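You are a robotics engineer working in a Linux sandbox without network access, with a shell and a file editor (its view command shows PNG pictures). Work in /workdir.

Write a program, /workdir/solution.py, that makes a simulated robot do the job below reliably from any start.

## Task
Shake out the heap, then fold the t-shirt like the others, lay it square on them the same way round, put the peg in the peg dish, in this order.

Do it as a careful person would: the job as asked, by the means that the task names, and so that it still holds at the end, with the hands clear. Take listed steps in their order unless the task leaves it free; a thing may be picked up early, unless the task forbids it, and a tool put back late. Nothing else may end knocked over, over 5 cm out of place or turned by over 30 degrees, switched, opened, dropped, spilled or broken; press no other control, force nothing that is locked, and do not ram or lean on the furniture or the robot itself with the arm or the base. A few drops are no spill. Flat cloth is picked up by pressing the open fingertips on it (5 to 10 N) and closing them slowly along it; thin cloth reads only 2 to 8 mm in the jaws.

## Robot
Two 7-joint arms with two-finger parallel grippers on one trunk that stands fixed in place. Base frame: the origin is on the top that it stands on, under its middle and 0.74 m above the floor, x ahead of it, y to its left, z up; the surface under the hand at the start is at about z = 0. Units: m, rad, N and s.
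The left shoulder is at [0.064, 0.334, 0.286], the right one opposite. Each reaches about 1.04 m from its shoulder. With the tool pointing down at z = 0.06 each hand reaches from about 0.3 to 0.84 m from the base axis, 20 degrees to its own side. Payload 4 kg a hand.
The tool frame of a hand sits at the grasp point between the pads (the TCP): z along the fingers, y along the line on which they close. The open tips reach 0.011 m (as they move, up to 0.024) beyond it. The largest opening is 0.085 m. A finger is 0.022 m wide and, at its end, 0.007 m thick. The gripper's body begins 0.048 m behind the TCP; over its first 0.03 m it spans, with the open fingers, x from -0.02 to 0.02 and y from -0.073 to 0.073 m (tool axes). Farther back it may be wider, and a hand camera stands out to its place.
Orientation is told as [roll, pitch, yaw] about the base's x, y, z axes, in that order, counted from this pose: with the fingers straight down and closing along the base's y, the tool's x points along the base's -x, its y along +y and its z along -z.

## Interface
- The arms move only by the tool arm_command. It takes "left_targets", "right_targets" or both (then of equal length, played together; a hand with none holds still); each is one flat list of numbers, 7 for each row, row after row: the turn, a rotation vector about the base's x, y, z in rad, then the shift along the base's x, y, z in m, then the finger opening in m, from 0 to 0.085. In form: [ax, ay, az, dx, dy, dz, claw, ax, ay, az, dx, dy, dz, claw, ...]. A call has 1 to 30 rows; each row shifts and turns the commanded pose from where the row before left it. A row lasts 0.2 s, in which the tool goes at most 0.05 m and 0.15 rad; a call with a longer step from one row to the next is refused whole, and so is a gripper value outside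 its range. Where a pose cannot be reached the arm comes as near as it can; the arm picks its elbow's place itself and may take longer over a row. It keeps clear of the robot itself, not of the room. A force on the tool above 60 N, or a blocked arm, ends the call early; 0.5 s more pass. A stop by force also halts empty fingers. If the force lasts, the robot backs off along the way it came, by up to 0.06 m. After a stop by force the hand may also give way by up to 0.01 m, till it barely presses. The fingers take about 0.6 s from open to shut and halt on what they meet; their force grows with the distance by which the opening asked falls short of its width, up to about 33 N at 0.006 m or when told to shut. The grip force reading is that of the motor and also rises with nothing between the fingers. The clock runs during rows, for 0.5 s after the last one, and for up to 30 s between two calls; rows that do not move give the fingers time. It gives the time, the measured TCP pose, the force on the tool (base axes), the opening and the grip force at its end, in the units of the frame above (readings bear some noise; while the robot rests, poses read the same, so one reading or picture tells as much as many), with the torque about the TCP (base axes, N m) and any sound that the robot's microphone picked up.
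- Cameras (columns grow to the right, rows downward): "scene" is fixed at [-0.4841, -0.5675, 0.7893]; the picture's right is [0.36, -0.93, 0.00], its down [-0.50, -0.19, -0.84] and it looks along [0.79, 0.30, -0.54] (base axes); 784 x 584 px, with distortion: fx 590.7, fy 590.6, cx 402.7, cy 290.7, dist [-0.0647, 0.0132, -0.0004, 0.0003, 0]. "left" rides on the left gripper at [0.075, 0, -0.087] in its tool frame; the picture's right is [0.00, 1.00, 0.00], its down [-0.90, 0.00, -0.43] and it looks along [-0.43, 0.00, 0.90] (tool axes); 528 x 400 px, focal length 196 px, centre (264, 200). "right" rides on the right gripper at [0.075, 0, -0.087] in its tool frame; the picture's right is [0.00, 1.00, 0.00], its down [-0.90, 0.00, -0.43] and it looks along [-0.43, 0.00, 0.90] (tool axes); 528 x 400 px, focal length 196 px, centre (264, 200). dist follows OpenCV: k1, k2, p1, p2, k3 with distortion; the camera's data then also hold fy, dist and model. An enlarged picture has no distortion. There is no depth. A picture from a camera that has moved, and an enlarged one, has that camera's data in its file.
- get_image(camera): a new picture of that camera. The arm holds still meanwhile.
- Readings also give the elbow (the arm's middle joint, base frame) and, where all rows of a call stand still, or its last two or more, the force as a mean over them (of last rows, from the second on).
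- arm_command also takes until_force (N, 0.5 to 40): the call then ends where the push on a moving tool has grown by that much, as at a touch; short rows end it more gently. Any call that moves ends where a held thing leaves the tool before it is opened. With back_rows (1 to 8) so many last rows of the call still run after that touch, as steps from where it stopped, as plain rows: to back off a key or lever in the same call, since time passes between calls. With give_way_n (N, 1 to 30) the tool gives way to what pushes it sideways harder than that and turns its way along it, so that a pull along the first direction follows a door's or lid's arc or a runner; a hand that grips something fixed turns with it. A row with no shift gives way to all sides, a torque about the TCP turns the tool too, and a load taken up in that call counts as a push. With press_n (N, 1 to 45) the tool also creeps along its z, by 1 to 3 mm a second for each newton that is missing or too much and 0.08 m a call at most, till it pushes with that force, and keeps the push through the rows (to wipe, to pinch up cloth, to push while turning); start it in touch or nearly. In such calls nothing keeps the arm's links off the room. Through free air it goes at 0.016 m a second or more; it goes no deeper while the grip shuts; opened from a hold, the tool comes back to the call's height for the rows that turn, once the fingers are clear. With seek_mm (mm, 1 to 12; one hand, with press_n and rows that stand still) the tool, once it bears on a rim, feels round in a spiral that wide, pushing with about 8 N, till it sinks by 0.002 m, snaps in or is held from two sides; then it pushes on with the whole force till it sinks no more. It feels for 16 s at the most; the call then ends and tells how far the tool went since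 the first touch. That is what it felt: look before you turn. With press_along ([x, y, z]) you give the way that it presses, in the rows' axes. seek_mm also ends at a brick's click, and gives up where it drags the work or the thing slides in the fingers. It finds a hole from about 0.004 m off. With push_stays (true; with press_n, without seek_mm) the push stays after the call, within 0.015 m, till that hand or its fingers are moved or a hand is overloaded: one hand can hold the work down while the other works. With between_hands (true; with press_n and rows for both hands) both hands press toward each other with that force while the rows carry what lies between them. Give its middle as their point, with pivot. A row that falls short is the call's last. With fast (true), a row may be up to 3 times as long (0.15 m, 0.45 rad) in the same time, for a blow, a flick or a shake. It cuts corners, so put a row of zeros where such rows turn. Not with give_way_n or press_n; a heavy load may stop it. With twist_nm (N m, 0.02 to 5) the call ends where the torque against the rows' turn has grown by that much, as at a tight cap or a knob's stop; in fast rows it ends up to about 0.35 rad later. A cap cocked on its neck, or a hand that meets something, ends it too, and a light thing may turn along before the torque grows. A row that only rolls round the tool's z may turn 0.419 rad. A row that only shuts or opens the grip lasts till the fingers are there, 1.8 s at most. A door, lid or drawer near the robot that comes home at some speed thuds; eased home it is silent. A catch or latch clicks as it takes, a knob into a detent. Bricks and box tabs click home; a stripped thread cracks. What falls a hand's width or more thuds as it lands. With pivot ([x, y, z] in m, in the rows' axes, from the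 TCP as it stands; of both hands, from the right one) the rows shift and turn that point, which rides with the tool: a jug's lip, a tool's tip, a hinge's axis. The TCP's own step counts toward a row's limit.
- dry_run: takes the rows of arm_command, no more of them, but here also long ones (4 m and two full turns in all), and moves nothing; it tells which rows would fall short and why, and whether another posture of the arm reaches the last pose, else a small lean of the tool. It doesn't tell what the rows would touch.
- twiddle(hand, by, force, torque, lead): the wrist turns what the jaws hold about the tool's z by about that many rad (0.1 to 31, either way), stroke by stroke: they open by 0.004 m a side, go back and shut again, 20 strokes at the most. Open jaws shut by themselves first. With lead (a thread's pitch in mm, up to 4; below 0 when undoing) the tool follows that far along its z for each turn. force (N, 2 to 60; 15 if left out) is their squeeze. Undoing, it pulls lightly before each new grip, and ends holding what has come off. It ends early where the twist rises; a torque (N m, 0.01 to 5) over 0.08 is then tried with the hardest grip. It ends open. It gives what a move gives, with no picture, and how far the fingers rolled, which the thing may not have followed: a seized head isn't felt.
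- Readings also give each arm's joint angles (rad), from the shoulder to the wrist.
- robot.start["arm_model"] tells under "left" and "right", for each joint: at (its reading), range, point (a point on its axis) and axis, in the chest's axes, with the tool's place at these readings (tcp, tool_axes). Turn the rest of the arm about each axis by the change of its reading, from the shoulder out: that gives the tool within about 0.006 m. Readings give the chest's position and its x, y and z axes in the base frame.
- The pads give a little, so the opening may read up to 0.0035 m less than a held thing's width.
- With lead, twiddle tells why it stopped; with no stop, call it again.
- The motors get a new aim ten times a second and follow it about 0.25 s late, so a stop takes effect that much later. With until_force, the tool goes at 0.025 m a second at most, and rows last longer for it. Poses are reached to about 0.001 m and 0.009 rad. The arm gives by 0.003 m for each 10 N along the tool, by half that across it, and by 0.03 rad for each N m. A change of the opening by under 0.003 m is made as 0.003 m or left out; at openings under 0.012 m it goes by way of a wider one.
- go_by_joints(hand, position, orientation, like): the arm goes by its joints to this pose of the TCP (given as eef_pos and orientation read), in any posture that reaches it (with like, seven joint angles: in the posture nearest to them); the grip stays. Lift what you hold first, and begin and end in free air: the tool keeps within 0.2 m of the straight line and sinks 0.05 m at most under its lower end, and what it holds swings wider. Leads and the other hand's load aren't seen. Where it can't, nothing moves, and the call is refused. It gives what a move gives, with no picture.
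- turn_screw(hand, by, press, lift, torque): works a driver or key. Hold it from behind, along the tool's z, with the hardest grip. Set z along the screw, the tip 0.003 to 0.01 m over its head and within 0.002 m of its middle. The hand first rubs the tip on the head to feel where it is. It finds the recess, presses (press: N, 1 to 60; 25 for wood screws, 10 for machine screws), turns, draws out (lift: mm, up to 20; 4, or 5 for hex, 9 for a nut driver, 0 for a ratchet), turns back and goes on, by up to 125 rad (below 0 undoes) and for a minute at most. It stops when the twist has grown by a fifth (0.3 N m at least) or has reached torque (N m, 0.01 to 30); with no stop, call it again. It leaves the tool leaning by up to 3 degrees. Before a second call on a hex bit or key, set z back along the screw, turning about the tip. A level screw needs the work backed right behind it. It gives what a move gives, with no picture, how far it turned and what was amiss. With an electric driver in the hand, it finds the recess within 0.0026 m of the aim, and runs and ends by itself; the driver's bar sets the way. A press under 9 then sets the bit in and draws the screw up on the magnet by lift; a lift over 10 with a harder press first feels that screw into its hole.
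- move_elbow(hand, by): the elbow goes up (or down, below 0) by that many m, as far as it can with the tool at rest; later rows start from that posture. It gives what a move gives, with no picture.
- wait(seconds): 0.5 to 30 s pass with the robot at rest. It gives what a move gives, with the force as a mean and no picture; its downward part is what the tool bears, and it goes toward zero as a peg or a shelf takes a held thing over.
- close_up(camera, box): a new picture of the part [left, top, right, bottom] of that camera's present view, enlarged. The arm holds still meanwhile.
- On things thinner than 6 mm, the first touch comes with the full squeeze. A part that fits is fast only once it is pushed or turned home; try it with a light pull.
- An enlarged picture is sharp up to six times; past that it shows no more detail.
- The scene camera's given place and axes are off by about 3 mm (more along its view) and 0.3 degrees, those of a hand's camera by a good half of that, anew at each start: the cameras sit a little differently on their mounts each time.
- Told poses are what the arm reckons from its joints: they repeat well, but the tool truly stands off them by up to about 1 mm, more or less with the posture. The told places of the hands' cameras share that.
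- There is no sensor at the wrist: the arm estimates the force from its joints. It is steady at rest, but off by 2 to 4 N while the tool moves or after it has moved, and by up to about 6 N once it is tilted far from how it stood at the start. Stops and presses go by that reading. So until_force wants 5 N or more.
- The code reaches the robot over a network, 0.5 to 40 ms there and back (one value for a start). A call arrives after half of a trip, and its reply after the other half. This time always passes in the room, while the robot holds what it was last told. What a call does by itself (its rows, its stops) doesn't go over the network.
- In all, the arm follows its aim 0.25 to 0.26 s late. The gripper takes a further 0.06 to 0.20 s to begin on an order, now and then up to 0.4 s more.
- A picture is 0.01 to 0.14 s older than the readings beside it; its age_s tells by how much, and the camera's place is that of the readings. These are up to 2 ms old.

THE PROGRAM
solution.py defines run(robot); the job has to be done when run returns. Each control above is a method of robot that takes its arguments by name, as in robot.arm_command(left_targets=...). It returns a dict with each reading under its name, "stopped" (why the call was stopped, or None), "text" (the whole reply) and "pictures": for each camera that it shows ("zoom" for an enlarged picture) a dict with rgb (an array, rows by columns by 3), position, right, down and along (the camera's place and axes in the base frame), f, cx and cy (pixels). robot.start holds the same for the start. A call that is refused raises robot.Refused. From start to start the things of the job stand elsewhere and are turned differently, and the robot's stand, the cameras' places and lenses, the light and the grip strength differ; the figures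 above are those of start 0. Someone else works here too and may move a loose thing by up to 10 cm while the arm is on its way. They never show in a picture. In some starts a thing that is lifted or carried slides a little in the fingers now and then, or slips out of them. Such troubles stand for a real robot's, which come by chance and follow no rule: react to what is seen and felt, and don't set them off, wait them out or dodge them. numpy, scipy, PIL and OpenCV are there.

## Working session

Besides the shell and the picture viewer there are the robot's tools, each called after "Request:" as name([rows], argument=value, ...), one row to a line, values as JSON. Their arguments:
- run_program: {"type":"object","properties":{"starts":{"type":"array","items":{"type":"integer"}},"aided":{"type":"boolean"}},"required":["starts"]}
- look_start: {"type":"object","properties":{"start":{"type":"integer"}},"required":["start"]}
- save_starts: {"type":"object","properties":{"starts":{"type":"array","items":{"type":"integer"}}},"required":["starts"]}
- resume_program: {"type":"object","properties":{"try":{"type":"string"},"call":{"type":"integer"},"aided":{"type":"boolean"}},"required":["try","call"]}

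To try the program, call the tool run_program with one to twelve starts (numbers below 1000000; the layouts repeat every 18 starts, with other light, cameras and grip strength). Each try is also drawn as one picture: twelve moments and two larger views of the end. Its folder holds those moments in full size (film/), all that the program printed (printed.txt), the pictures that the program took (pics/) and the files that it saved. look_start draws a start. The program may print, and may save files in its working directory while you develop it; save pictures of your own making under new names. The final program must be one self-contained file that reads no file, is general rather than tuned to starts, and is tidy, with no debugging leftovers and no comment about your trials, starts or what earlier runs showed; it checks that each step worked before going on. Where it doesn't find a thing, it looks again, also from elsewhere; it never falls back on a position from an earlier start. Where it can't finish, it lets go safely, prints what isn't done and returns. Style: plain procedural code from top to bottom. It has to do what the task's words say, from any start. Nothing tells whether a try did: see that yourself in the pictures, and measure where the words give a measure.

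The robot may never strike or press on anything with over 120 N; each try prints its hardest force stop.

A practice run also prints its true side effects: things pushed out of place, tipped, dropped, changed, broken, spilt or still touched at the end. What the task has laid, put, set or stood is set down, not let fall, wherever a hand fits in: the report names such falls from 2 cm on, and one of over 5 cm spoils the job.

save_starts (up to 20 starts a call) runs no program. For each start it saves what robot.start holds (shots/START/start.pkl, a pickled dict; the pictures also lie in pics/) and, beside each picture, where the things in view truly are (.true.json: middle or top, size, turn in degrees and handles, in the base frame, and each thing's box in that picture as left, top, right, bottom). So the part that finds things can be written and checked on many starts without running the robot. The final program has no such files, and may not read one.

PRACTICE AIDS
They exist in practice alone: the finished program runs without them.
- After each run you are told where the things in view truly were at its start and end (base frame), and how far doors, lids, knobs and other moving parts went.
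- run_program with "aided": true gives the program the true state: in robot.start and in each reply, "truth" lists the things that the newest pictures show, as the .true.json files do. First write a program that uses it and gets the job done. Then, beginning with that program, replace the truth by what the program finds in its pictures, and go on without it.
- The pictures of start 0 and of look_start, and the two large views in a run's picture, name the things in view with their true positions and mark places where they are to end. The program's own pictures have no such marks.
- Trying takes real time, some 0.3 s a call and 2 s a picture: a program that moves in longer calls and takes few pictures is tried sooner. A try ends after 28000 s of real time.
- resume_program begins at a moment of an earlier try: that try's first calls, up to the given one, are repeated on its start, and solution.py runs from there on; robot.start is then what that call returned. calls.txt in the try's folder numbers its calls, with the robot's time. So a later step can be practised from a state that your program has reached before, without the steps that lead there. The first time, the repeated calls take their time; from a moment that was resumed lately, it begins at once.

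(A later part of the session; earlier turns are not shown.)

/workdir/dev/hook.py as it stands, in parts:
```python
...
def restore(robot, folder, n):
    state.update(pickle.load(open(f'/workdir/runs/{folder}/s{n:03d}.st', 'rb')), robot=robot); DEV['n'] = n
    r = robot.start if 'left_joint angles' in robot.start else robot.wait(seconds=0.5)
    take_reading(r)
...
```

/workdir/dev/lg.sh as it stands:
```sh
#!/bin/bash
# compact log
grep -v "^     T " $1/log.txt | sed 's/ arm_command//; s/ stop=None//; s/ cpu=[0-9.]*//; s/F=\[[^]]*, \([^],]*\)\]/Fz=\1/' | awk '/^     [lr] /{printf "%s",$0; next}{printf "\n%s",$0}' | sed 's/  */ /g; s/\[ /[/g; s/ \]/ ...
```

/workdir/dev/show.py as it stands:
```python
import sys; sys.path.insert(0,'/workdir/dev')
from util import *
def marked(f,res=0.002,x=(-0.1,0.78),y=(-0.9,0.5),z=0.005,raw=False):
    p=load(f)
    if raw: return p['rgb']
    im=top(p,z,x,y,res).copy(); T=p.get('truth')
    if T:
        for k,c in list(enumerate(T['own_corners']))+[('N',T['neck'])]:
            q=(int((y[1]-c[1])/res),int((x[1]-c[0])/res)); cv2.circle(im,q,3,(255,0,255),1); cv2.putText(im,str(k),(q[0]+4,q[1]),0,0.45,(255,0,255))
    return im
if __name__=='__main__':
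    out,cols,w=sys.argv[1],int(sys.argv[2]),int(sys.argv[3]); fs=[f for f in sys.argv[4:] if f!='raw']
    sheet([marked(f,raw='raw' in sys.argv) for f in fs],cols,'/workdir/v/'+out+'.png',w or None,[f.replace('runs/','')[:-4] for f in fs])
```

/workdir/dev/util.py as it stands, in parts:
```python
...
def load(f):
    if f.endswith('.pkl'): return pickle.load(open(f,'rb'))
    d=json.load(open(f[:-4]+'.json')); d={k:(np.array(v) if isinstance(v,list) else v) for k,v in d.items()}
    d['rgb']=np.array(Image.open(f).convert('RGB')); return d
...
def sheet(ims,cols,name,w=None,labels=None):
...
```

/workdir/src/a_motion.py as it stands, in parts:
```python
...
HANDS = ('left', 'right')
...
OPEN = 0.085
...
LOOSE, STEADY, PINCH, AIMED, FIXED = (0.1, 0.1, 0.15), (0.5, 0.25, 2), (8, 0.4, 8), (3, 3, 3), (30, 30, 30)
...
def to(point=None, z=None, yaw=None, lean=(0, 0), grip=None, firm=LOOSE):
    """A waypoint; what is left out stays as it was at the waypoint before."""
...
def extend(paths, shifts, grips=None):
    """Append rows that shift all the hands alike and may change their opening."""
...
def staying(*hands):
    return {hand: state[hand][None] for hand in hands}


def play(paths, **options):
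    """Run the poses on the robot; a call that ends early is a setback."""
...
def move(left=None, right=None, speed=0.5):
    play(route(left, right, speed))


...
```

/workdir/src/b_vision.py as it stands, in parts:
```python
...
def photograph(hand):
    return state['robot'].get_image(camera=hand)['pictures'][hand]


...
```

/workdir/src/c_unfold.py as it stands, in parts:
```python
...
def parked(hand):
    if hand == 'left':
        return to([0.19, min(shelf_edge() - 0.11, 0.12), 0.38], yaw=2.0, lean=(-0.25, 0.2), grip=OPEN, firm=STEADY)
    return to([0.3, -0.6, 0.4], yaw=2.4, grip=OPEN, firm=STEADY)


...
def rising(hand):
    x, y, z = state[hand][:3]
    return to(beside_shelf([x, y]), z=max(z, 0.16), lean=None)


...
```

Request:
resume_program(try="012_start23", call=89, aided=true)

```text
start 23: the program ran to its end; ended at 270 s after 47 calls; force stops 0; side effects: none; picture: runs/014_start23/film.png
truly, at the start (base frame, m): blue work t-shirt middle [0.169, -0.085, 0.041], its own corners (two of the hem, then the upper outer ends) [[0.074, -0.097, 0.009], [0.177, -0.063, 0.001], [0.082, -0.192, 0.008], [0.095, -0.021, 0.001]], the middle of its top edge [0.274, -0.119, 0.004], 12% lying open; peg middle [0.449, -0.557, 0.009], turned -61.0 degrees; peg dish top [0.498, -0.689, 0.004], turned -61.0 degrees; peg dish middle [0.498, -0.689, 0.015], turned -61.0 degrees; folded work t-shirt middle [0.175, -0.601, 0.033], turned -86.0 degrees; folded work t-shirt middle [0.188, -0.593, 0.013], turned -88.0 degrees; shirt tray middle [0.18, -0.598, 0.013], turned -87.0 degrees
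truly, at the end (base frame, m): blue work t-shirt middle [0.176, -0.608, 0.058], its own corners (two of the hem, then the upper outer ends) [[0.366, -0.57, 0.043], [0.338, -0.676, 0.067], [0.162, -0.558, 0.051], [0.172, -0.64, 0.053]], the middle of its top edge [0.28, -0.608, 0.084], 27% lying open; peg middle [0.499, -0.692, 0.013], turned -150.0 degrees; peg dish top [0.498, -0.689, 0.004], turned -61.0 degrees; peg dish middle [0.498, -0.689, 0.015], turned -61.0 degrees; folded work t-shirt middle [0.175, -0.601, 0.033], turned -86.0 degrees; laundry tote middle [0.521, 0.405, 0.423], turned -93.0 degrees
```

```bash
cd /workdir; R=runs/014_start23; ls $R | grep -v "\.st" | tr '\n' ' '; bash dev/lg.sh $R | cut -c1-250 | head -60; grep "^     T " $R/log.txt | cut -c1-300; python - <<'E'
import sys; sys.path.insert(0,'dev')
from util import *
R='runs/014_start23/'
fs=sorted(glob.glob(R+'q*.jpg'))
sheet([np.array(Image.open(f))[100:584,150:784] for f in fs],4,'v/a.png',420,[os.path.basename(f) for f in fs])
fs=sorted(glob.glob(R+'p*.pkl'))
sheet([load(f)['rgb'] for f in fs[:8]],3,'v/b.png',None,[os.path.basename(f) for f in fs])
E
```

```text
calls.txt film film.png log.txt p096_fold_hem_right.pkl p103_overview_right.pkl p104_look_rightz.pkl p106_view_tray_right.pkl p125_view_tray_right.pkl p126_ending_rightz.pkl p128_view_tray_right.pkl p130_put_peg_away_right.pkl p133_put_peg_away_right.pkl p136_view_tray_right.pkl pics printed.txt q090_pinch.jpg q092_pinch.jpg q094_fold_hem.jpg q097_fold_hem.jpg q099_smooth_out.jpg q107_lift_folded.jpg q110_pinch.jpg q112_pinch.jpg q114_lift_folded.jpg q116_lay_on_pile.jpg q118_lay_on_pile.jpg q120_lay_on_pile.jpg q122_smooth_out.jpg solution.py CLOCK 05:07:26
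#90 [144s t=202.0] fold_hem>pinch rows=15 l [0.43 -0.382 0.027] o=[0.31 -0.18 -0.51] Fz=4.6 w=0.05 f=0.5 q=[1.12 1.34 -0.26 0.47 0.53 1.09 2.32] r [0.646 -0.385 0.027] o=[0.33 0.17 3.63] Fz=5.0 w=0.05 f=0.8 q=[-0.33 0.85 -0.17 1.66 -0.33 0.37 1.01]
#92 [182s t=205.3] fold_hem>pinch rows=8 l [0.431 -0.381 0.03] o=[0.31 -0.17 -0.51] Fz=2.2 w=0.0052 f=21.6 q=[1.12 1.33 -0.26 0.48 0.53 1.09 2.32] r [0.646 -0.382 0.03] o=[0.33 0.18 3.63] Fz=3.4 w=0.0041 f=32.6 q=[-0.32 0.84 -0.17 1.67 -0.33 0.37 1.]
#94 [226s t=209.2] fold_hem rows=14 l [0.432 -0.101 0.188] o=[0.26 -0.27 -0.51] Fz=-0.5 w=0.0048 f=20.5 q=[0.6 0.53 -0.41 1.68 0.43 0.63 2.43] r [0.649 -0.105 0.188] o=[0.47 -0.04 3.64] Fz=-0.8 w=0.0037 f=32.5 q=[0.66 0.62 0.28 1.52 0.13 0.62 -0.05]
#96 [231s t=0.0] get_image fold_hem>photograph 
SEE slide 0.22300000000000006 0.2313833490400406 0.3083833490400405
#97 [261s t=210.9] fold_hem rows=5 l [0.434 -0.027 0.043] o=[0.22 -0.37 -0.51] Fz=2.8 w=0.0048 f=20.2 q=[0.48 0.71 -0.27 2.02 0.56 0.04 2.45] r [0.651 -0.028 0.043] o=[0.35 -0.27 3.65] Fz=1.0 w=0.0037 f=32.8 q=[0.83 1.04 0.36 1.17 0.16 0.85 -0.25]
#99 [295s t=213.0] fold_hem>smooth_out rows=7 l [0.434 0.014 0.092] o=[0.22 -0.37 -0.52] Fz=-1.3 w=0.0296 f=0.0 q=[0.23 0.6 -0.49 2.07 0.6 0.16 2.49] r [0.651 0.012 0.092] o=[0.36 -0.27 3.65] Fz=0.4 w=0.0296 f=0.2 q=[0.86 1.03 0.35 1. 0.15 1.04 -0.26
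#101 [308s t=216.1] look>overview rows=10 l [0.19 0.117 0.38] o=[-0.15 -0.11 1.97] Fz=-0.7 w=0.0851 f=0.0 q=[-0.33 -0.24 -0.84 1.76 -0.34 1.62 0.67] r [0.329 -0.098 0.5] o=[0.14 0. 3.15] Fz=-0.2 w=0.0851 f=0.1 q=[1.18 0.05 0.44 1.2 0.07 1.79 -0.72]
#102 [315s t=222.1] go_by_joints look>overview>settle_left_elbow>take_posture rows=0 l [0.19 0.119 0.38] o=[-0.14 -0.11 2.] Fz=-0.6 w=0.0851 f=0.1 q=[1.67 0.07 0.83 1.63 -0.11 1.78 0.29]
#103 [316s t=0.0] get_image look>overview>photograph 
#104 [317s t=0.0] close_up look>enlarge 
SHAPE ((array([0.548, 0.048]), array([0.026, -1.])), np.float64(0.349454234618535), np.float64(0.14404137553331692), np.float64(0.007445521233072905))
#105 [320s t=224.2] ending>view_tray rows=5 l [0.19 0.117 0.38] o=[-0.29 0.3 2.] Fz=-0.3 w=0.0851 f=0.1 q=[1.69 0.18 0.92 1.57 -0.13 1.88 0.37] r [0.262 -0.597 0.42] o=[0.06 -0. 3.13] Fz=-1.5 w=0.0851 f=0.0 q=[0.94 -0.5 1.24 1.5 0.45 1.73 0.35]
#106 [321s t=0.0] get_image ending>view_tray>photograph 
PILE (array([0.352, -0.591]), array([-0.998, -0.06])) 0.3602720757663502 [0.194 0.083]
#107 [324s t=226.7] ending>lift_folded rows=7 l [0.671 -0.009 0.149] o=[0.62 0.32 0.34] Fz=-0.5 w=0.0851 f=0.0 q=[1. 0.95 0.47 1.17 0.37 0.85 1.83]
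#109 [333s t=233.9] go_by_joints ending>lift_folded>take_posture rows=0 r [0.411 -0.116 0.2] o=[0.06 -0. 3.27] Fz=-0.2 w=0.0851 f=0.0 q=[0.9 0.2 -0.01 2.31 1.22 0.54 -1.85]
#110 [348s t=236.2] ending>lift_folded>pinch rows=8 l [0.672 -0.01 0.022] o=[0.16 -0.01 0.33] Fz=3.9 w=0.0703 f=0.9 q=[0.57 1.11 0.07 0.94 0.02 0.96 2.27] r [0.427 -0.015 0.023] o=[0.49 -0.05 3.27] Fz=6.0 w=0.0707 f=1.7 q=[0.98 0.76 0.01 2.03 1.32 0.
#112 [405s t=239.8] ending>lift_folded>pinch rows=9 l [0.673 -0.01 0.03] o=[0.16 -0. 0.33] Fz=2.5 w=0.0063 f=19.3 q=[0.57 1.1 0.09 0.93 -0. 0.97 2.28] r [0.428 -0.015 0.031] o=[0.48 -0.05 3.27] Fz=3.3 w=0.0059 f=19.3 q=[0.97 0.74 0. 2.02 1.29 0.45 -2
#114 [452s t=242.8] ending>lift_folded rows=10 l [0.466 -0.048 0.378] o=[0.04 -0.33 1.45] Fz=-0.6 w=0.0052 f=32.8 q=[0.7 0.4 0.14 1.17 -0.31 1.35 1.14] r [0.371 -0.275 0.379] o=[0.7 -0.24 4.38] Fz=-0.7 w=0.0048 f=33.1 q=[0.94 -0.34 0.09 2.14 0.78 1.1
#116 [495s t=246.8] ending>lay_on_pile rows=11 l [0.129 -0.481 0.38] o=[-0.34 -1.07 1.93] Fz=-0.5 w=0.0048 f=32.7 q=[1.22 0.7 -0.15 1.2 -1.12 0.49 0.76] r [0.142 -0.727 0.38] o=[0.13 -0.07 4.86] Fz=-0.8 w=0.0048 f=33.2 q=[0.84 -0.91 1.07 1.5 0.87 1.8
#118 [528s t=249.4] ending>lay_on_pile rows=9 l [0.226 -0.476 0.162] o=[-0.35 -1.03 1.94] Fz=0.2 w=0.0048 f=32.6 q=[0.96 1.07 -0.36 1.22 -1.4 0.47 1.38] r [0.243 -0.72 0.16] o=[0.13 -0.05 4.87] Fz=-1.9 w=0.0048 f=33.0 q=[1.07 -1.09 1.48 1.91 1.12 1.3
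#120 [551s t=250.9] ending>lay_on_pile rows=4 l [0.281 -0.472 0.077] o=[-0.11 -0.84 1.92] Fz=0.2 w=0.0048 f=32.6 q=[1.13 1.11 -0.05 1.12 -1.15 0.39 1.06] r [0.294 -0.718 0.081] o=[-0.03 0.22 4.86] Fz=3.5 w=0.0052 f=32.7 q=[1.38 -1.26 1.71 1.6 1.06 1.
#122 [580s t=252.8] ending>lay_on_pile>smooth_out rows=7 l [0.322 -0.468 0.125] o=[-0.1 -0.83 1.93] Fz=0.3 w=0.0296 f=0.1 q=[1.12 1.06 0.04 1.04 -1.05 0.53 0.9] r [0.334 -0.715 0.13] o=[-0.03 0.21 4.86] Fz=-0.7 w=0.03 f=0.1 q=[1.48 -1.2 1.67 1.49 0.9
#124 [597s t=256.3] ending>view_tray rows=7 l [0.188 0.116 0.38] o=[-0.43 0.22 1.99] Fz=-0.3 w=0.0847 f=0.1 q=[1.2 0.16 0.45 1.57 -0.2 1.89 0.39] r [0.262 -0.597 0.419] o=[0.07 0.01 3.14] Fz=-1.2 w=0.0851 f=0.0 q=[0.66 0.08 1.8 1.51 -0.15 1.61 1.13]
#125 [598s t=0.0] get_image ending>view_tray>photograph 
PLACED ((array([0.368, -0.605]), array([-1., -0.])), np.float64(0.376)) [0.22 0.067]
#126 [599s t=0.0] close_up ending>enlarge 
#127 [602s t=258.4] ending>put_peg_away>view_tray rows=2 l [0.19 0.118 0.381] o=[-0.37 0.28 2.] Fz=-0.8 w=0.0847 f=0.0 q=[1.24 0.16 0.43 1.56 -0.14 1.89 0.33] r [0.382 -0.597 0.42] o=[0.13 -0.04 3.14] Fz=-0.8 w=0.0851 f=0.0 q=[0.22 0.33 1.39 1.35 -0.
#128 [603s t=0.0] get_image ending>put_peg_away>view_tray>photograph 
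#129 [606s t=259.9] ending>put_peg_away rows=4 r [0.449 -0.557 0.121] o=[-0.01 0.01 3.64] Fz=-0.8 w=0.0496 f=0.1 q=[0.08 0.72 0.97 1.78 -0.69 1.03 1.65]
#130 [607s t=0.0] get_image ending>put_peg_away>photograph 
#131 [612s t=263.4] ending>put_peg_away rows=8 r [0.452 -0.557 0.027] o=[0. 0. 3.63] Fz=-0.5 w=0.0141 f=32.9 q=[-0. 0.87 0.83 1.85 -0.88 0.83 1.8]
#132 [616s t=265.8] ending>put_peg_away rows=8 r [0.499 -0.691 0.12] o=[0.01 0.01 2.09] Fz=-1.0 w=0.0141 f=32.5 q=[-0.12 1.12 1.35 1.35 -1.09 1.48 0.34]
SEE peg (array([0.45 , -0.558]), array([0.881, 0.472]), np.float64(0.08506277867830106), np.float64(0.01637037496563499)) dish (array([0.499, -0.69]), array([0.482, -0.876]), np.float64(0.12792756277677175), np.float64(0.10681071926768991)) 0.0141
#133 [616s t=0.0] get_image ending>put_peg_away>photograph 
#134 [619s t=268.4] ending>put_peg_away rows=9 r [0.498 -0.692 0.115] o=[-0. 0. 2.09] Fz=-0.9 w=0.03 f=0.1 q=[-0.12 1.13 1.35 1.35 -1.09 1.47 0.34]
#135 [622s t=269.9] ending>put_peg_away>view_tray rows=4 l [0.19 0.118 0.381] o=[-0.34 0.31 2.] Fz=-1.3 w=0.0847 f=0.0 q=[1.26 0.17 0.42 1.55 -0.12 1.9 0.3] r [0.381 -0.597 0.42] o=[0.1 0.01 3.14] Fz=-0.2 w=0.0851 f=0.1 q=[0.17 0.44 1.52 1.32 -0.56 1
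#136 [623s t=0.0] get_image ending>put_peg_away>view_tray>photograph 
     T {'centre': [0.544, -0.153, 0.034], 'top_z': 0.192, 'own_corners': [[0.591, -0.122, 0.171], [0.459, -0.113, 0.183], [0.61, -0.118, 0.028], [0.462, -0.085, 0.01]], 'lies_open': 0.27, 'neck': [0.551, 0.031, 0.003]}
     T {'centre': [0.544, -0.141, 0.012], 'top_z': 0.047, 'own_corners': [[0.59, -0.038, 0.039], [0.458, 0.018, 0.01], [0.615, -0.118, 0.022], [0.462, -0.084, 0.008]], 'lies_open': 0.27, 'neck': [0.551, 0.031, 0.003]}
     T {'centre': [0.544, -0.141, 0.012], 'top_z': 0.047, 'own_corners': [[0.59, -0.038, 0.039], [0.458, 0.018, 0.01], [0.615, -0.118, 0.022], [0.462, -0.084, 0.008]], 'lies_open': 0.27, 'neck': [0.551, 0.031, 0.003]}
     T {'centre': [0.544, -0.141, 0.012], 'top_z': 0.047, 'own_corners': [[0.59, -0.038, 0.039], [0.458, 0.018, 0.01], [0.615, -0.118, 0.022], [0.462, -0.084, 0.008]], 'lies_open': 0.27, 'neck': [0.551, 0.031, 0.003]}
     T {'centre': [0.176, -0.608, 0.058], 'top_z': 0.098, 'own_corners': [[0.366, -0.57, 0.043], [0.338, -0.676, 0.067], [0.162, -0.558, 0.051], [0.172, -0.64, 0.053]], 'lies_open': 0.27, 'neck': [0.28, -0.608, 0.084]}
     T {'centre': [0.176, -0.608, 0.058], 'top_z': 0.098, 'own_corners': [[0.366, -0.57, 0.043], [0.338, -0.676, 0.067], [0.162, -0.558, 0.051], [0.172, -0.64, 0.053]], 'lies_open': 0.27, 'neck': [0.28, -0.608, 0.084]}
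     T {'centre': [0.176, -0.608, 0.058], 'top_z': 0.098, 'own_corners': [[0.366, -0.57, 0.043], [0.338, -0.676, 0.067], [0.162, -0.558, 0.051], [0.172, -0.64, 0.053]], 'lies_open': 0.27, 'neck': [0.28, -0.608, 0.084]}
     T {'centre': [0.176, -0.608, 0.058], 'top_z': 0.098, 'own_corners': [[0.366, -0.57, 0.043], [0.338, -0.676, 0.067], [0.162, -0.558, 0.051], [0.172, -0.64, 0.053]], 'lies_open': 0.27, 'neck': [0.28, -0.608, 0.084]}
     T {'centre': [0.176, -0.608, 0.058], 'top_z': 0.098, 'own_corners': [[0.366, -0.57, 0.043], [0.338, -0.676, 0.067], [0.162, -0.558, 0.051], [0.172, -0.64, 0.053]], 'lies_open': 0.27, 'neck': [0.28, -0.608, 0.084]}
     T {'centre': [0.176, -0.608, 0.058], 'top_z': 0.098, 'own_corners': [[0.366, -0.57, 0.043], [0.338, -0.676, 0.067], [0.162, -0.558, 0.051], [0.172, -0.64, 0.053]], 'lies_open': 0.27, 'neck': [0.28, -0.608, 0.084]}
```

View /workdir/v/a.png

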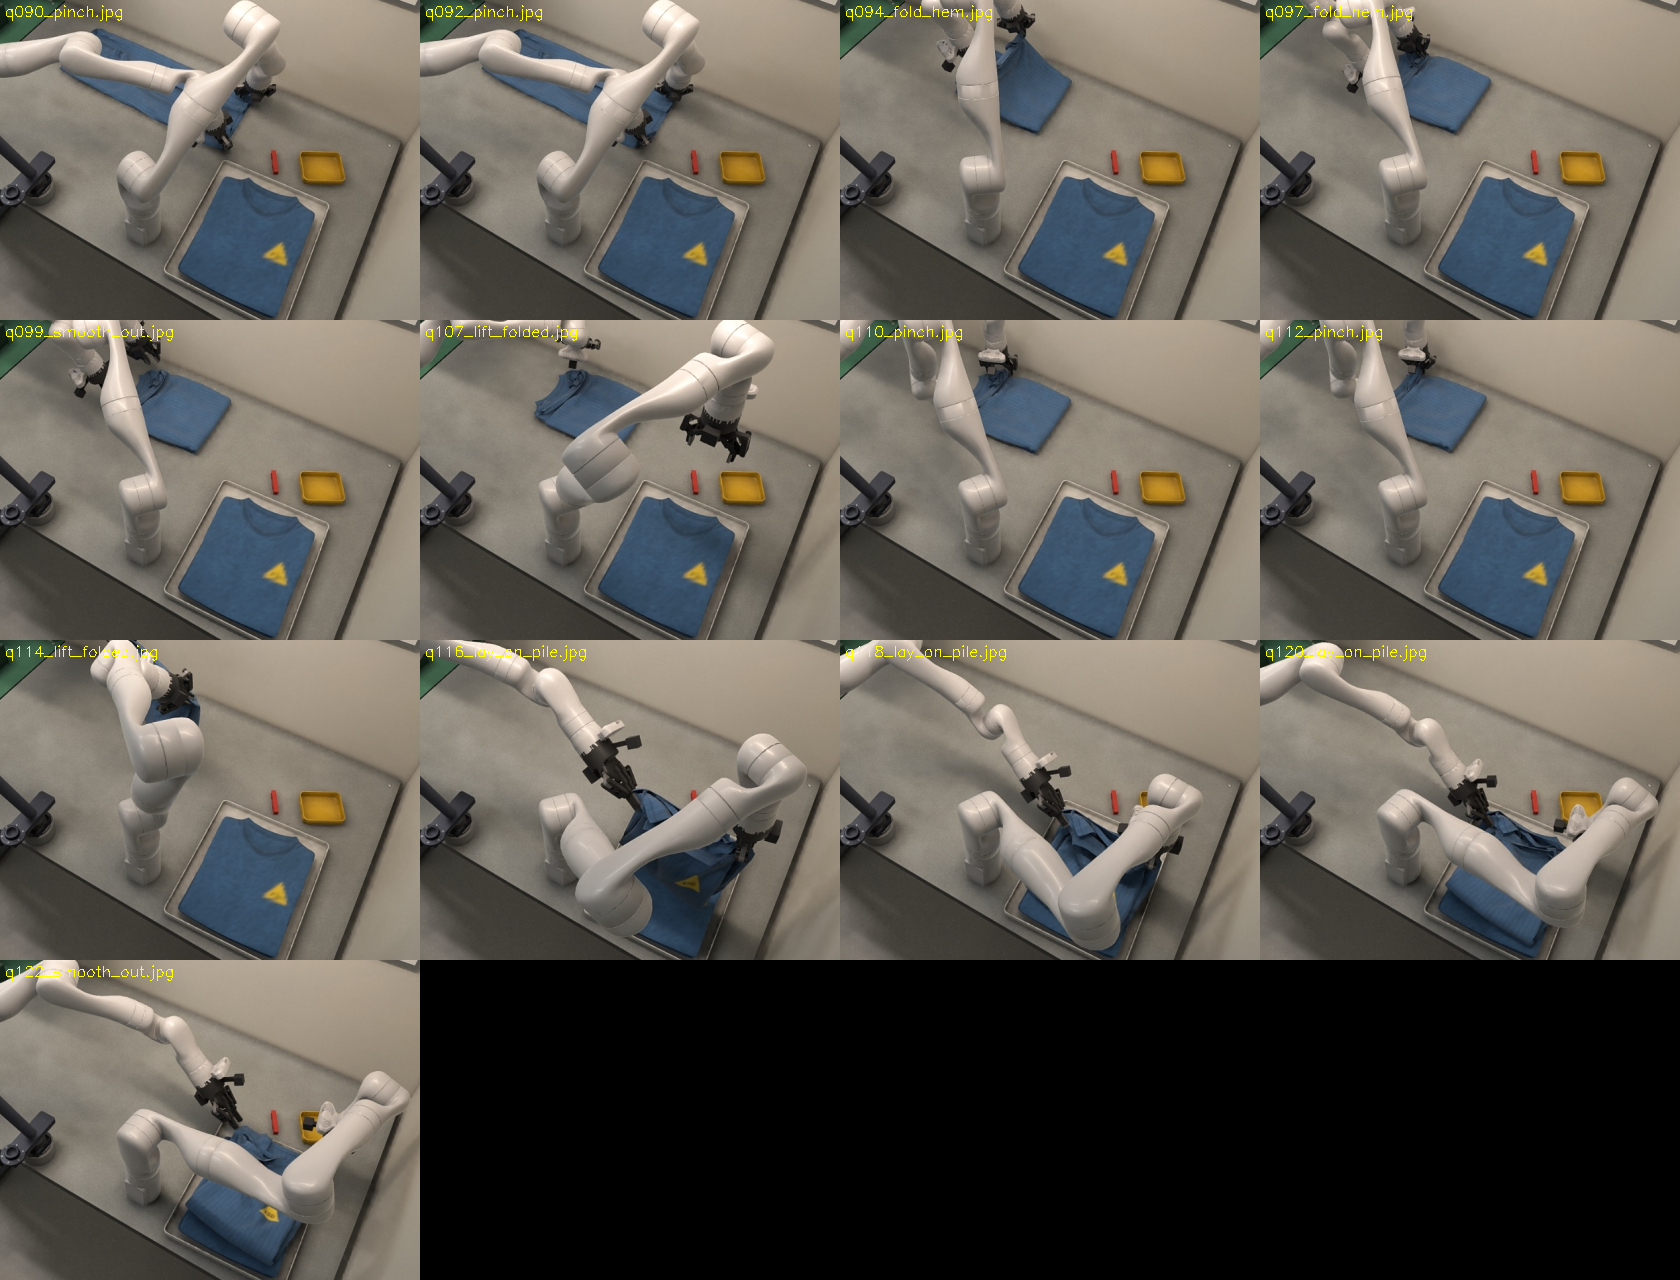

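View /workdir/v/b.png

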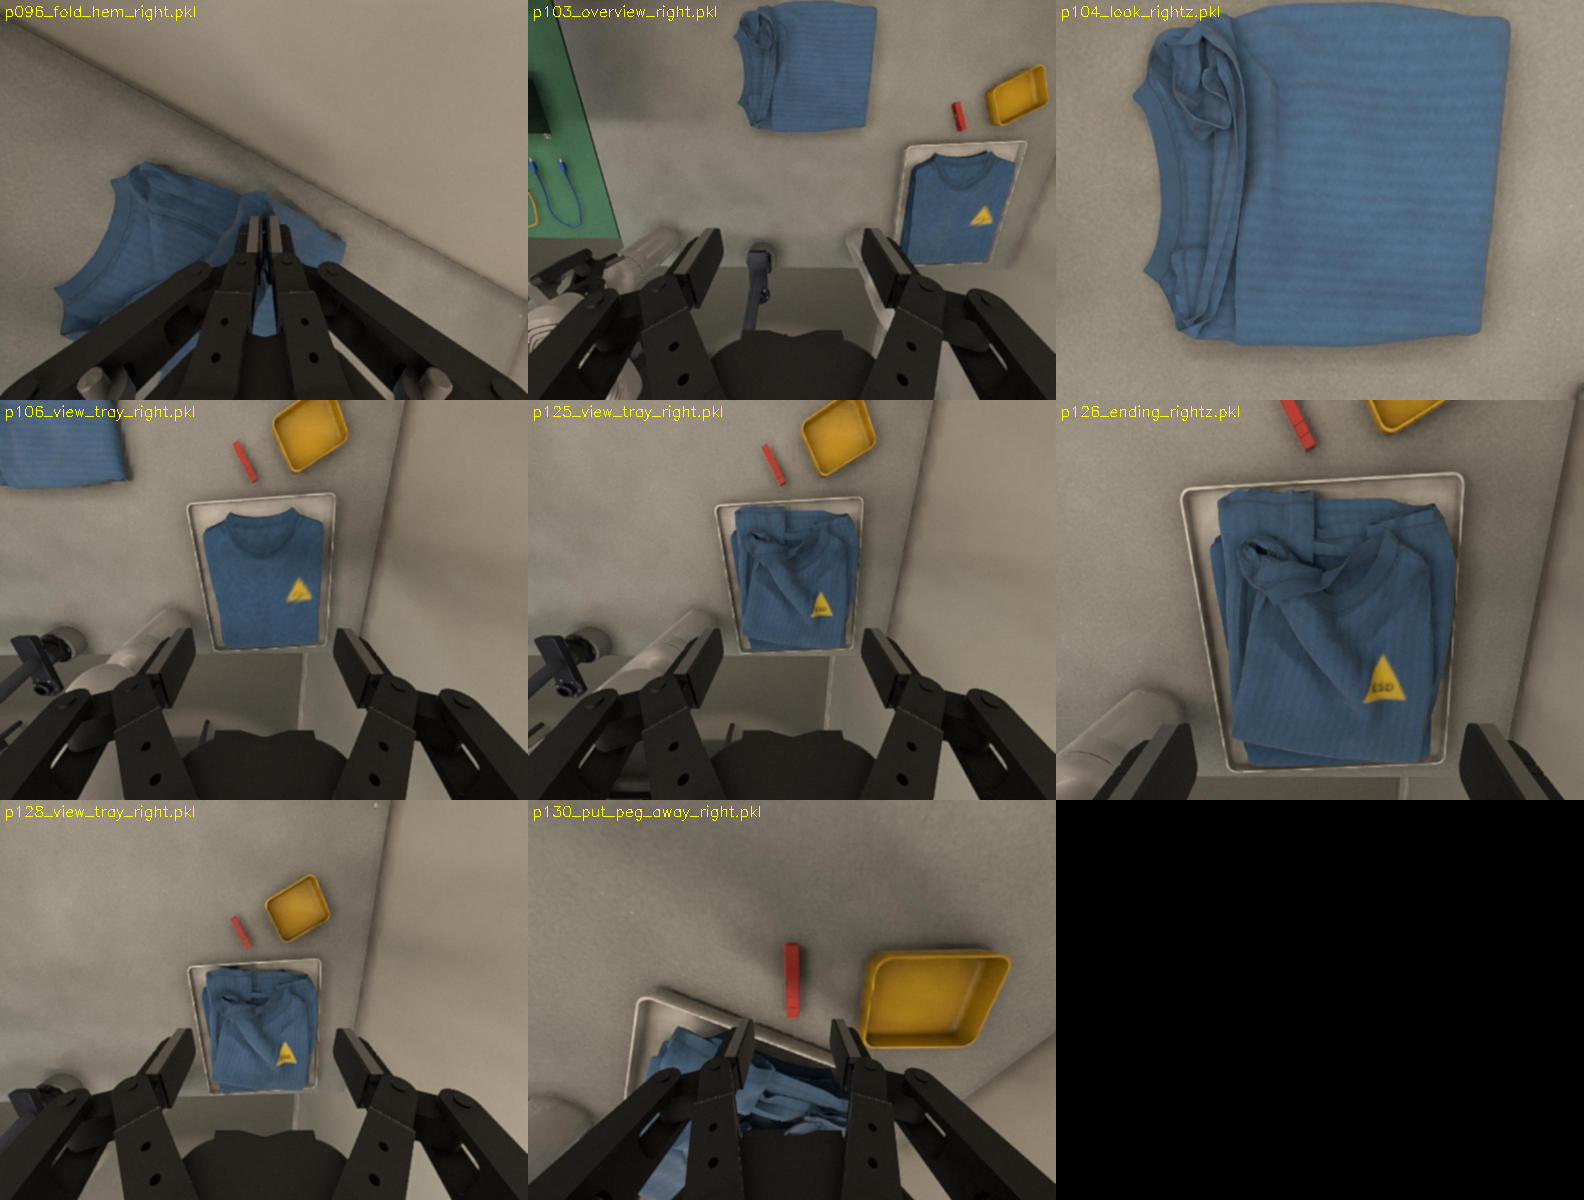

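```bash
cd /workdir; cat > dev/x1.py <<'E'
def draw_through(way, opening, travel=0.09, rise=0.003, rows=6):
    shifts = np.r_[[[0, 0, rise], [0, 0, 0]], np.tile(np.r_[way * travel / rows, 0], (rows, 1)), [np.r_[0.01 * way, 0.03]]]
    play(extend(staying(*HANDS), shifts, opening))
def result():
    move(left=[rising('left'), parked('left')], right=[rising('right'), to([0.45, -0.12, 0.3], yaw=np.pi, lean=(0.14, 0), grip=OPEN, firm=AIMED)], speed=0.7)
    photograph('right')
def main(robot):
    restore(robot, '014_start23', 97)
    if VAR == 1:
        photograph('left'); photograph('right'); draw_through(np.array([0, 1.0]), 0.013)
    if VAR == 2: draw_through(np.array([0, 1.0]), 0.022)
    if VAR == 3: draw_through(np.array([0, 1.0]), 0.04, 0.1, 0.0)
    result()
E
cat > dev/x.sh <<'E'
#!/bin/bash
cd /workdir; ./mk.sh src/a_motion.py src/b_vision.py src/c_unfold.py src/d_fold.py src/f_job.py dev/hook.py dev/$1.py; echo "VAR = ${2:-0}" >> solution.py
E
chmod +x dev/x.sh; dev/x.sh x1 1
```

```text
(no output)
```

Request:
resume_program(try="014_start23", call=97, aided=true)

```text
start 23: the program ran to its end; ended at 218 s after 5 calls; force stops 0; side effects: none; picture: runs/015_start23/film.png
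truly, at the start (base frame, m): blue work t-shirt middle [0.169, -0.085, 0.041], its own corners (two of the hem, then the upper outer ends) [[0.074, -0.097, 0.009], [0.177, -0.063, 0.001], [0.082, -0.192, 0.008], [0.095, -0.021, 0.001]], the middle of its top edge [0.274, -0.119, 0.004], 12% lying open; peg middle [0.449, -0.557, 0.009], turned -61.0 degrees; peg dish top [0.498, -0.689, 0.004], turned -61.0 degrees; peg dish middle [0.498, -0.689, 0.015], turned -61.0 degrees; folded work t-shirt middle [0.175, -0.601, 0.033], turned -86.0 degrees; folded work t-shirt middle [0.188, -0.593, 0.013], turned -88.0 degrees; shirt tray middle [0.18, -0.598, 0.013], turned -87.0 degrees
truly, at the end (base frame, m): blue work t-shirt middle [0.544, -0.14, 0.012], its own corners (two of the hem, then the upper outer ends) [[0.589, 0.014, 0.015], [0.457, 0.025, 0.014], [0.615, -0.118, 0.021], [0.462, -0.084, 0.008]], the middle of its top edge [0.551, 0.031, 0.003], 27% lying open; peg middle [0.449, -0.557, 0.009], turned -61.0 degrees; peg dish top [0.498, -0.689, 0.004], turned -61.0 degrees; laundry tote middle [0.521, 0.405, 0.423], turned -93.0 degrees
```

```bash
cd /workdir; dev/x.sh x1 2
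```

```text
(no output)
```

Request:
resume_program(try="014_start23", call=97, aided=true)

```text
start 23: the program ran to its end; ended at 218 s after 3 calls; force stops 0; side effects: none; picture: runs/016_start23/film.png
truly, at the start (base frame, m): blue work t-shirt middle [0.169, -0.085, 0.041], its own corners (two of the hem, then the upper outer ends) [[0.074, -0.097, 0.009], [0.177, -0.063, 0.001], [0.082, -0.192, 0.008], [0.095, -0.021, 0.001]], the middle of its top edge [0.274, -0.119, 0.004], 12% lying open; peg middle [0.449, -0.557, 0.009], turned -61.0 degrees; peg dish top [0.498, -0.689, 0.004], turned -61.0 degrees; peg dish middle [0.498, -0.689, 0.015], turned -61.0 degrees; folded work t-shirt middle [0.175, -0.601, 0.033], turned -86.0 degrees; folded work t-shirt middle [0.188, -0.593, 0.013], turned -88.0 degrees; shirt tray middle [0.18, -0.598, 0.013], turned -87.0 degrees
truly, at the end (base frame, m): blue work t-shirt middle [0.544, -0.141, 0.012], its own corners (two of the hem, then the upper outer ends) [[0.586, -0.009, 0.03], [0.461, 0.022, 0.016], [0.615, -0.118, 0.022], [0.462, -0.084, 0.008]], the middle of its top edge [0.55, 0.031, 0.003], 27% lying open; peg middle [0.449, -0.557, 0.009], turned -61.0 degrees; peg dish top [0.498, -0.689, 0.004], turned -61.0 degrees; laundry tote middle [0.521, 0.405, 0.423], turned -93.0 degrees
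```

```bash
cd /workdir; dev/x.sh x1 3
```

```text
(no output)
```

Request:
resume_program(try="014_start23", call=97, aided=true)

```text
start 23: the program ran to its end; ended at 214 s after 1 calls; force stops 1, the hardest at 60 N; side effects: none; picture: runs/017_start23/film.png
truly, at the start (base frame, m): blue work t-shirt middle [0.169, -0.085, 0.041], its own corners (two of the hem, then the upper outer ends) [[0.074, -0.097, 0.009], [0.177, -0.063, 0.001], [0.082, -0.192, 0.008], [0.095, -0.021, 0.001]], the middle of its top edge [0.274, -0.119, 0.004], 12% lying open; peg middle [0.449, -0.557, 0.009], turned -61.0 degrees; peg dish top [0.498, -0.689, 0.004], turned -61.0 degrees; peg dish middle [0.498, -0.689, 0.015], turned -61.0 degrees; folded work t-shirt middle [0.175, -0.601, 0.033], turned -86.0 degrees; folded work t-shirt middle [0.188, -0.593, 0.013], turned -88.0 degrees; shirt tray middle [0.18, -0.598, 0.013], turned -87.0 degrees
truly, at the end (base frame, m): blue work t-shirt middle [0.545, -0.139, 0.012], its own corners (two of the hem, then the upper outer ends) [[0.594, 0.021, 0.02], [0.458, 0.027, 0.01], [0.615, -0.117, 0.022], [0.463, -0.083, 0.008]], the middle of its top edge [0.55, 0.034, 0.004], 27% lying open; peg middle [0.449, -0.557, 0.009], turned -61.0 degrees; peg dish top [0.498, -0.689, 0.004], turned -61.0 degrees
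```

```bash
cd /workdir; python dev/show.py a 3 0 raw runs/01[5-7]*/p*.pkl; for r in runs/01[5-7]*; do bash dev/lg.sh $r "draw_thr|EXC|Error" | cut -c1-250;  grep "^     T " $r/log.txt | tail -1 | cut -c1-300; done
```

```text
#100 [159s t=214.2] draw_through rows=10 l [0.435 0.073 0.075] o=[0.22 -0.37 -0.52] Fz=-1.4 w=0.0129 f=0.1 q=[0.08 0.61 -0.5 2.17 0.7 0.08 2.52] r [0.65 0.071 0.075] o=[0.36 -0.27 3.65] Fz=0.2 w=0.0129 f=0.1 q=[0.89 1.17 0.34 0.74 0.13 1.19 -0.3]
     T {'centre': [0.544, -0.14, 0.012], 'top_z': 0.042, 'own_corners': [[0.589, 0.014, 0.015], [0.457, 0.025, 0.014], [0.615, -0.118, 0.021], [0.462, -0.084, 0.008]], 'lies_open': 0.27, 'neck': [0.551, 0.031, 0.003]}
#98 [39s t=214.2] draw_through rows=10 l [0.434 0.072 0.074] o=[0.22 -0.37 -0.52] Fz=-0.8 w=0.0215 f=0.0 q=[0.08 0.61 -0.5 2.17 0.71 0.07 2.52] r [0.65 0.071 0.075] o=[0.36 -0.27 3.65] Fz=0.2 w=0.0215 f=0.2 q=[0.89 1.17 0.34 0.74 0.13 1.18 -0.3]
     T {'centre': [0.544, -0.141, 0.012], 'top_z': 0.044, 'own_corners': [[0.586, -0.009, 0.03], [0.461, 0.022, 0.016], [0.615, -0.118, 0.022], [0.462, -0.084, 0.008]], 'lies_open': 0.27, 'neck': [0.55, 0.031, 0.003]}
#98 [49s t=214.0] draw_through rows=10 stop=stopped in row 10 (left hand): the force on the tool passed its limit at 60 N (the readings are from after the stop); the commanded pose is now the measured one l [0.428 0.075 0.059] o=[0.22 -0.37 -0.52] Fz
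EXC Traceback (most recent call last):
 if VAR == 3: draw_through(np.array([0, 1.0]), 0.04, 0.1, 0.0)
 File "solution.py", line 1048, in draw_through
```

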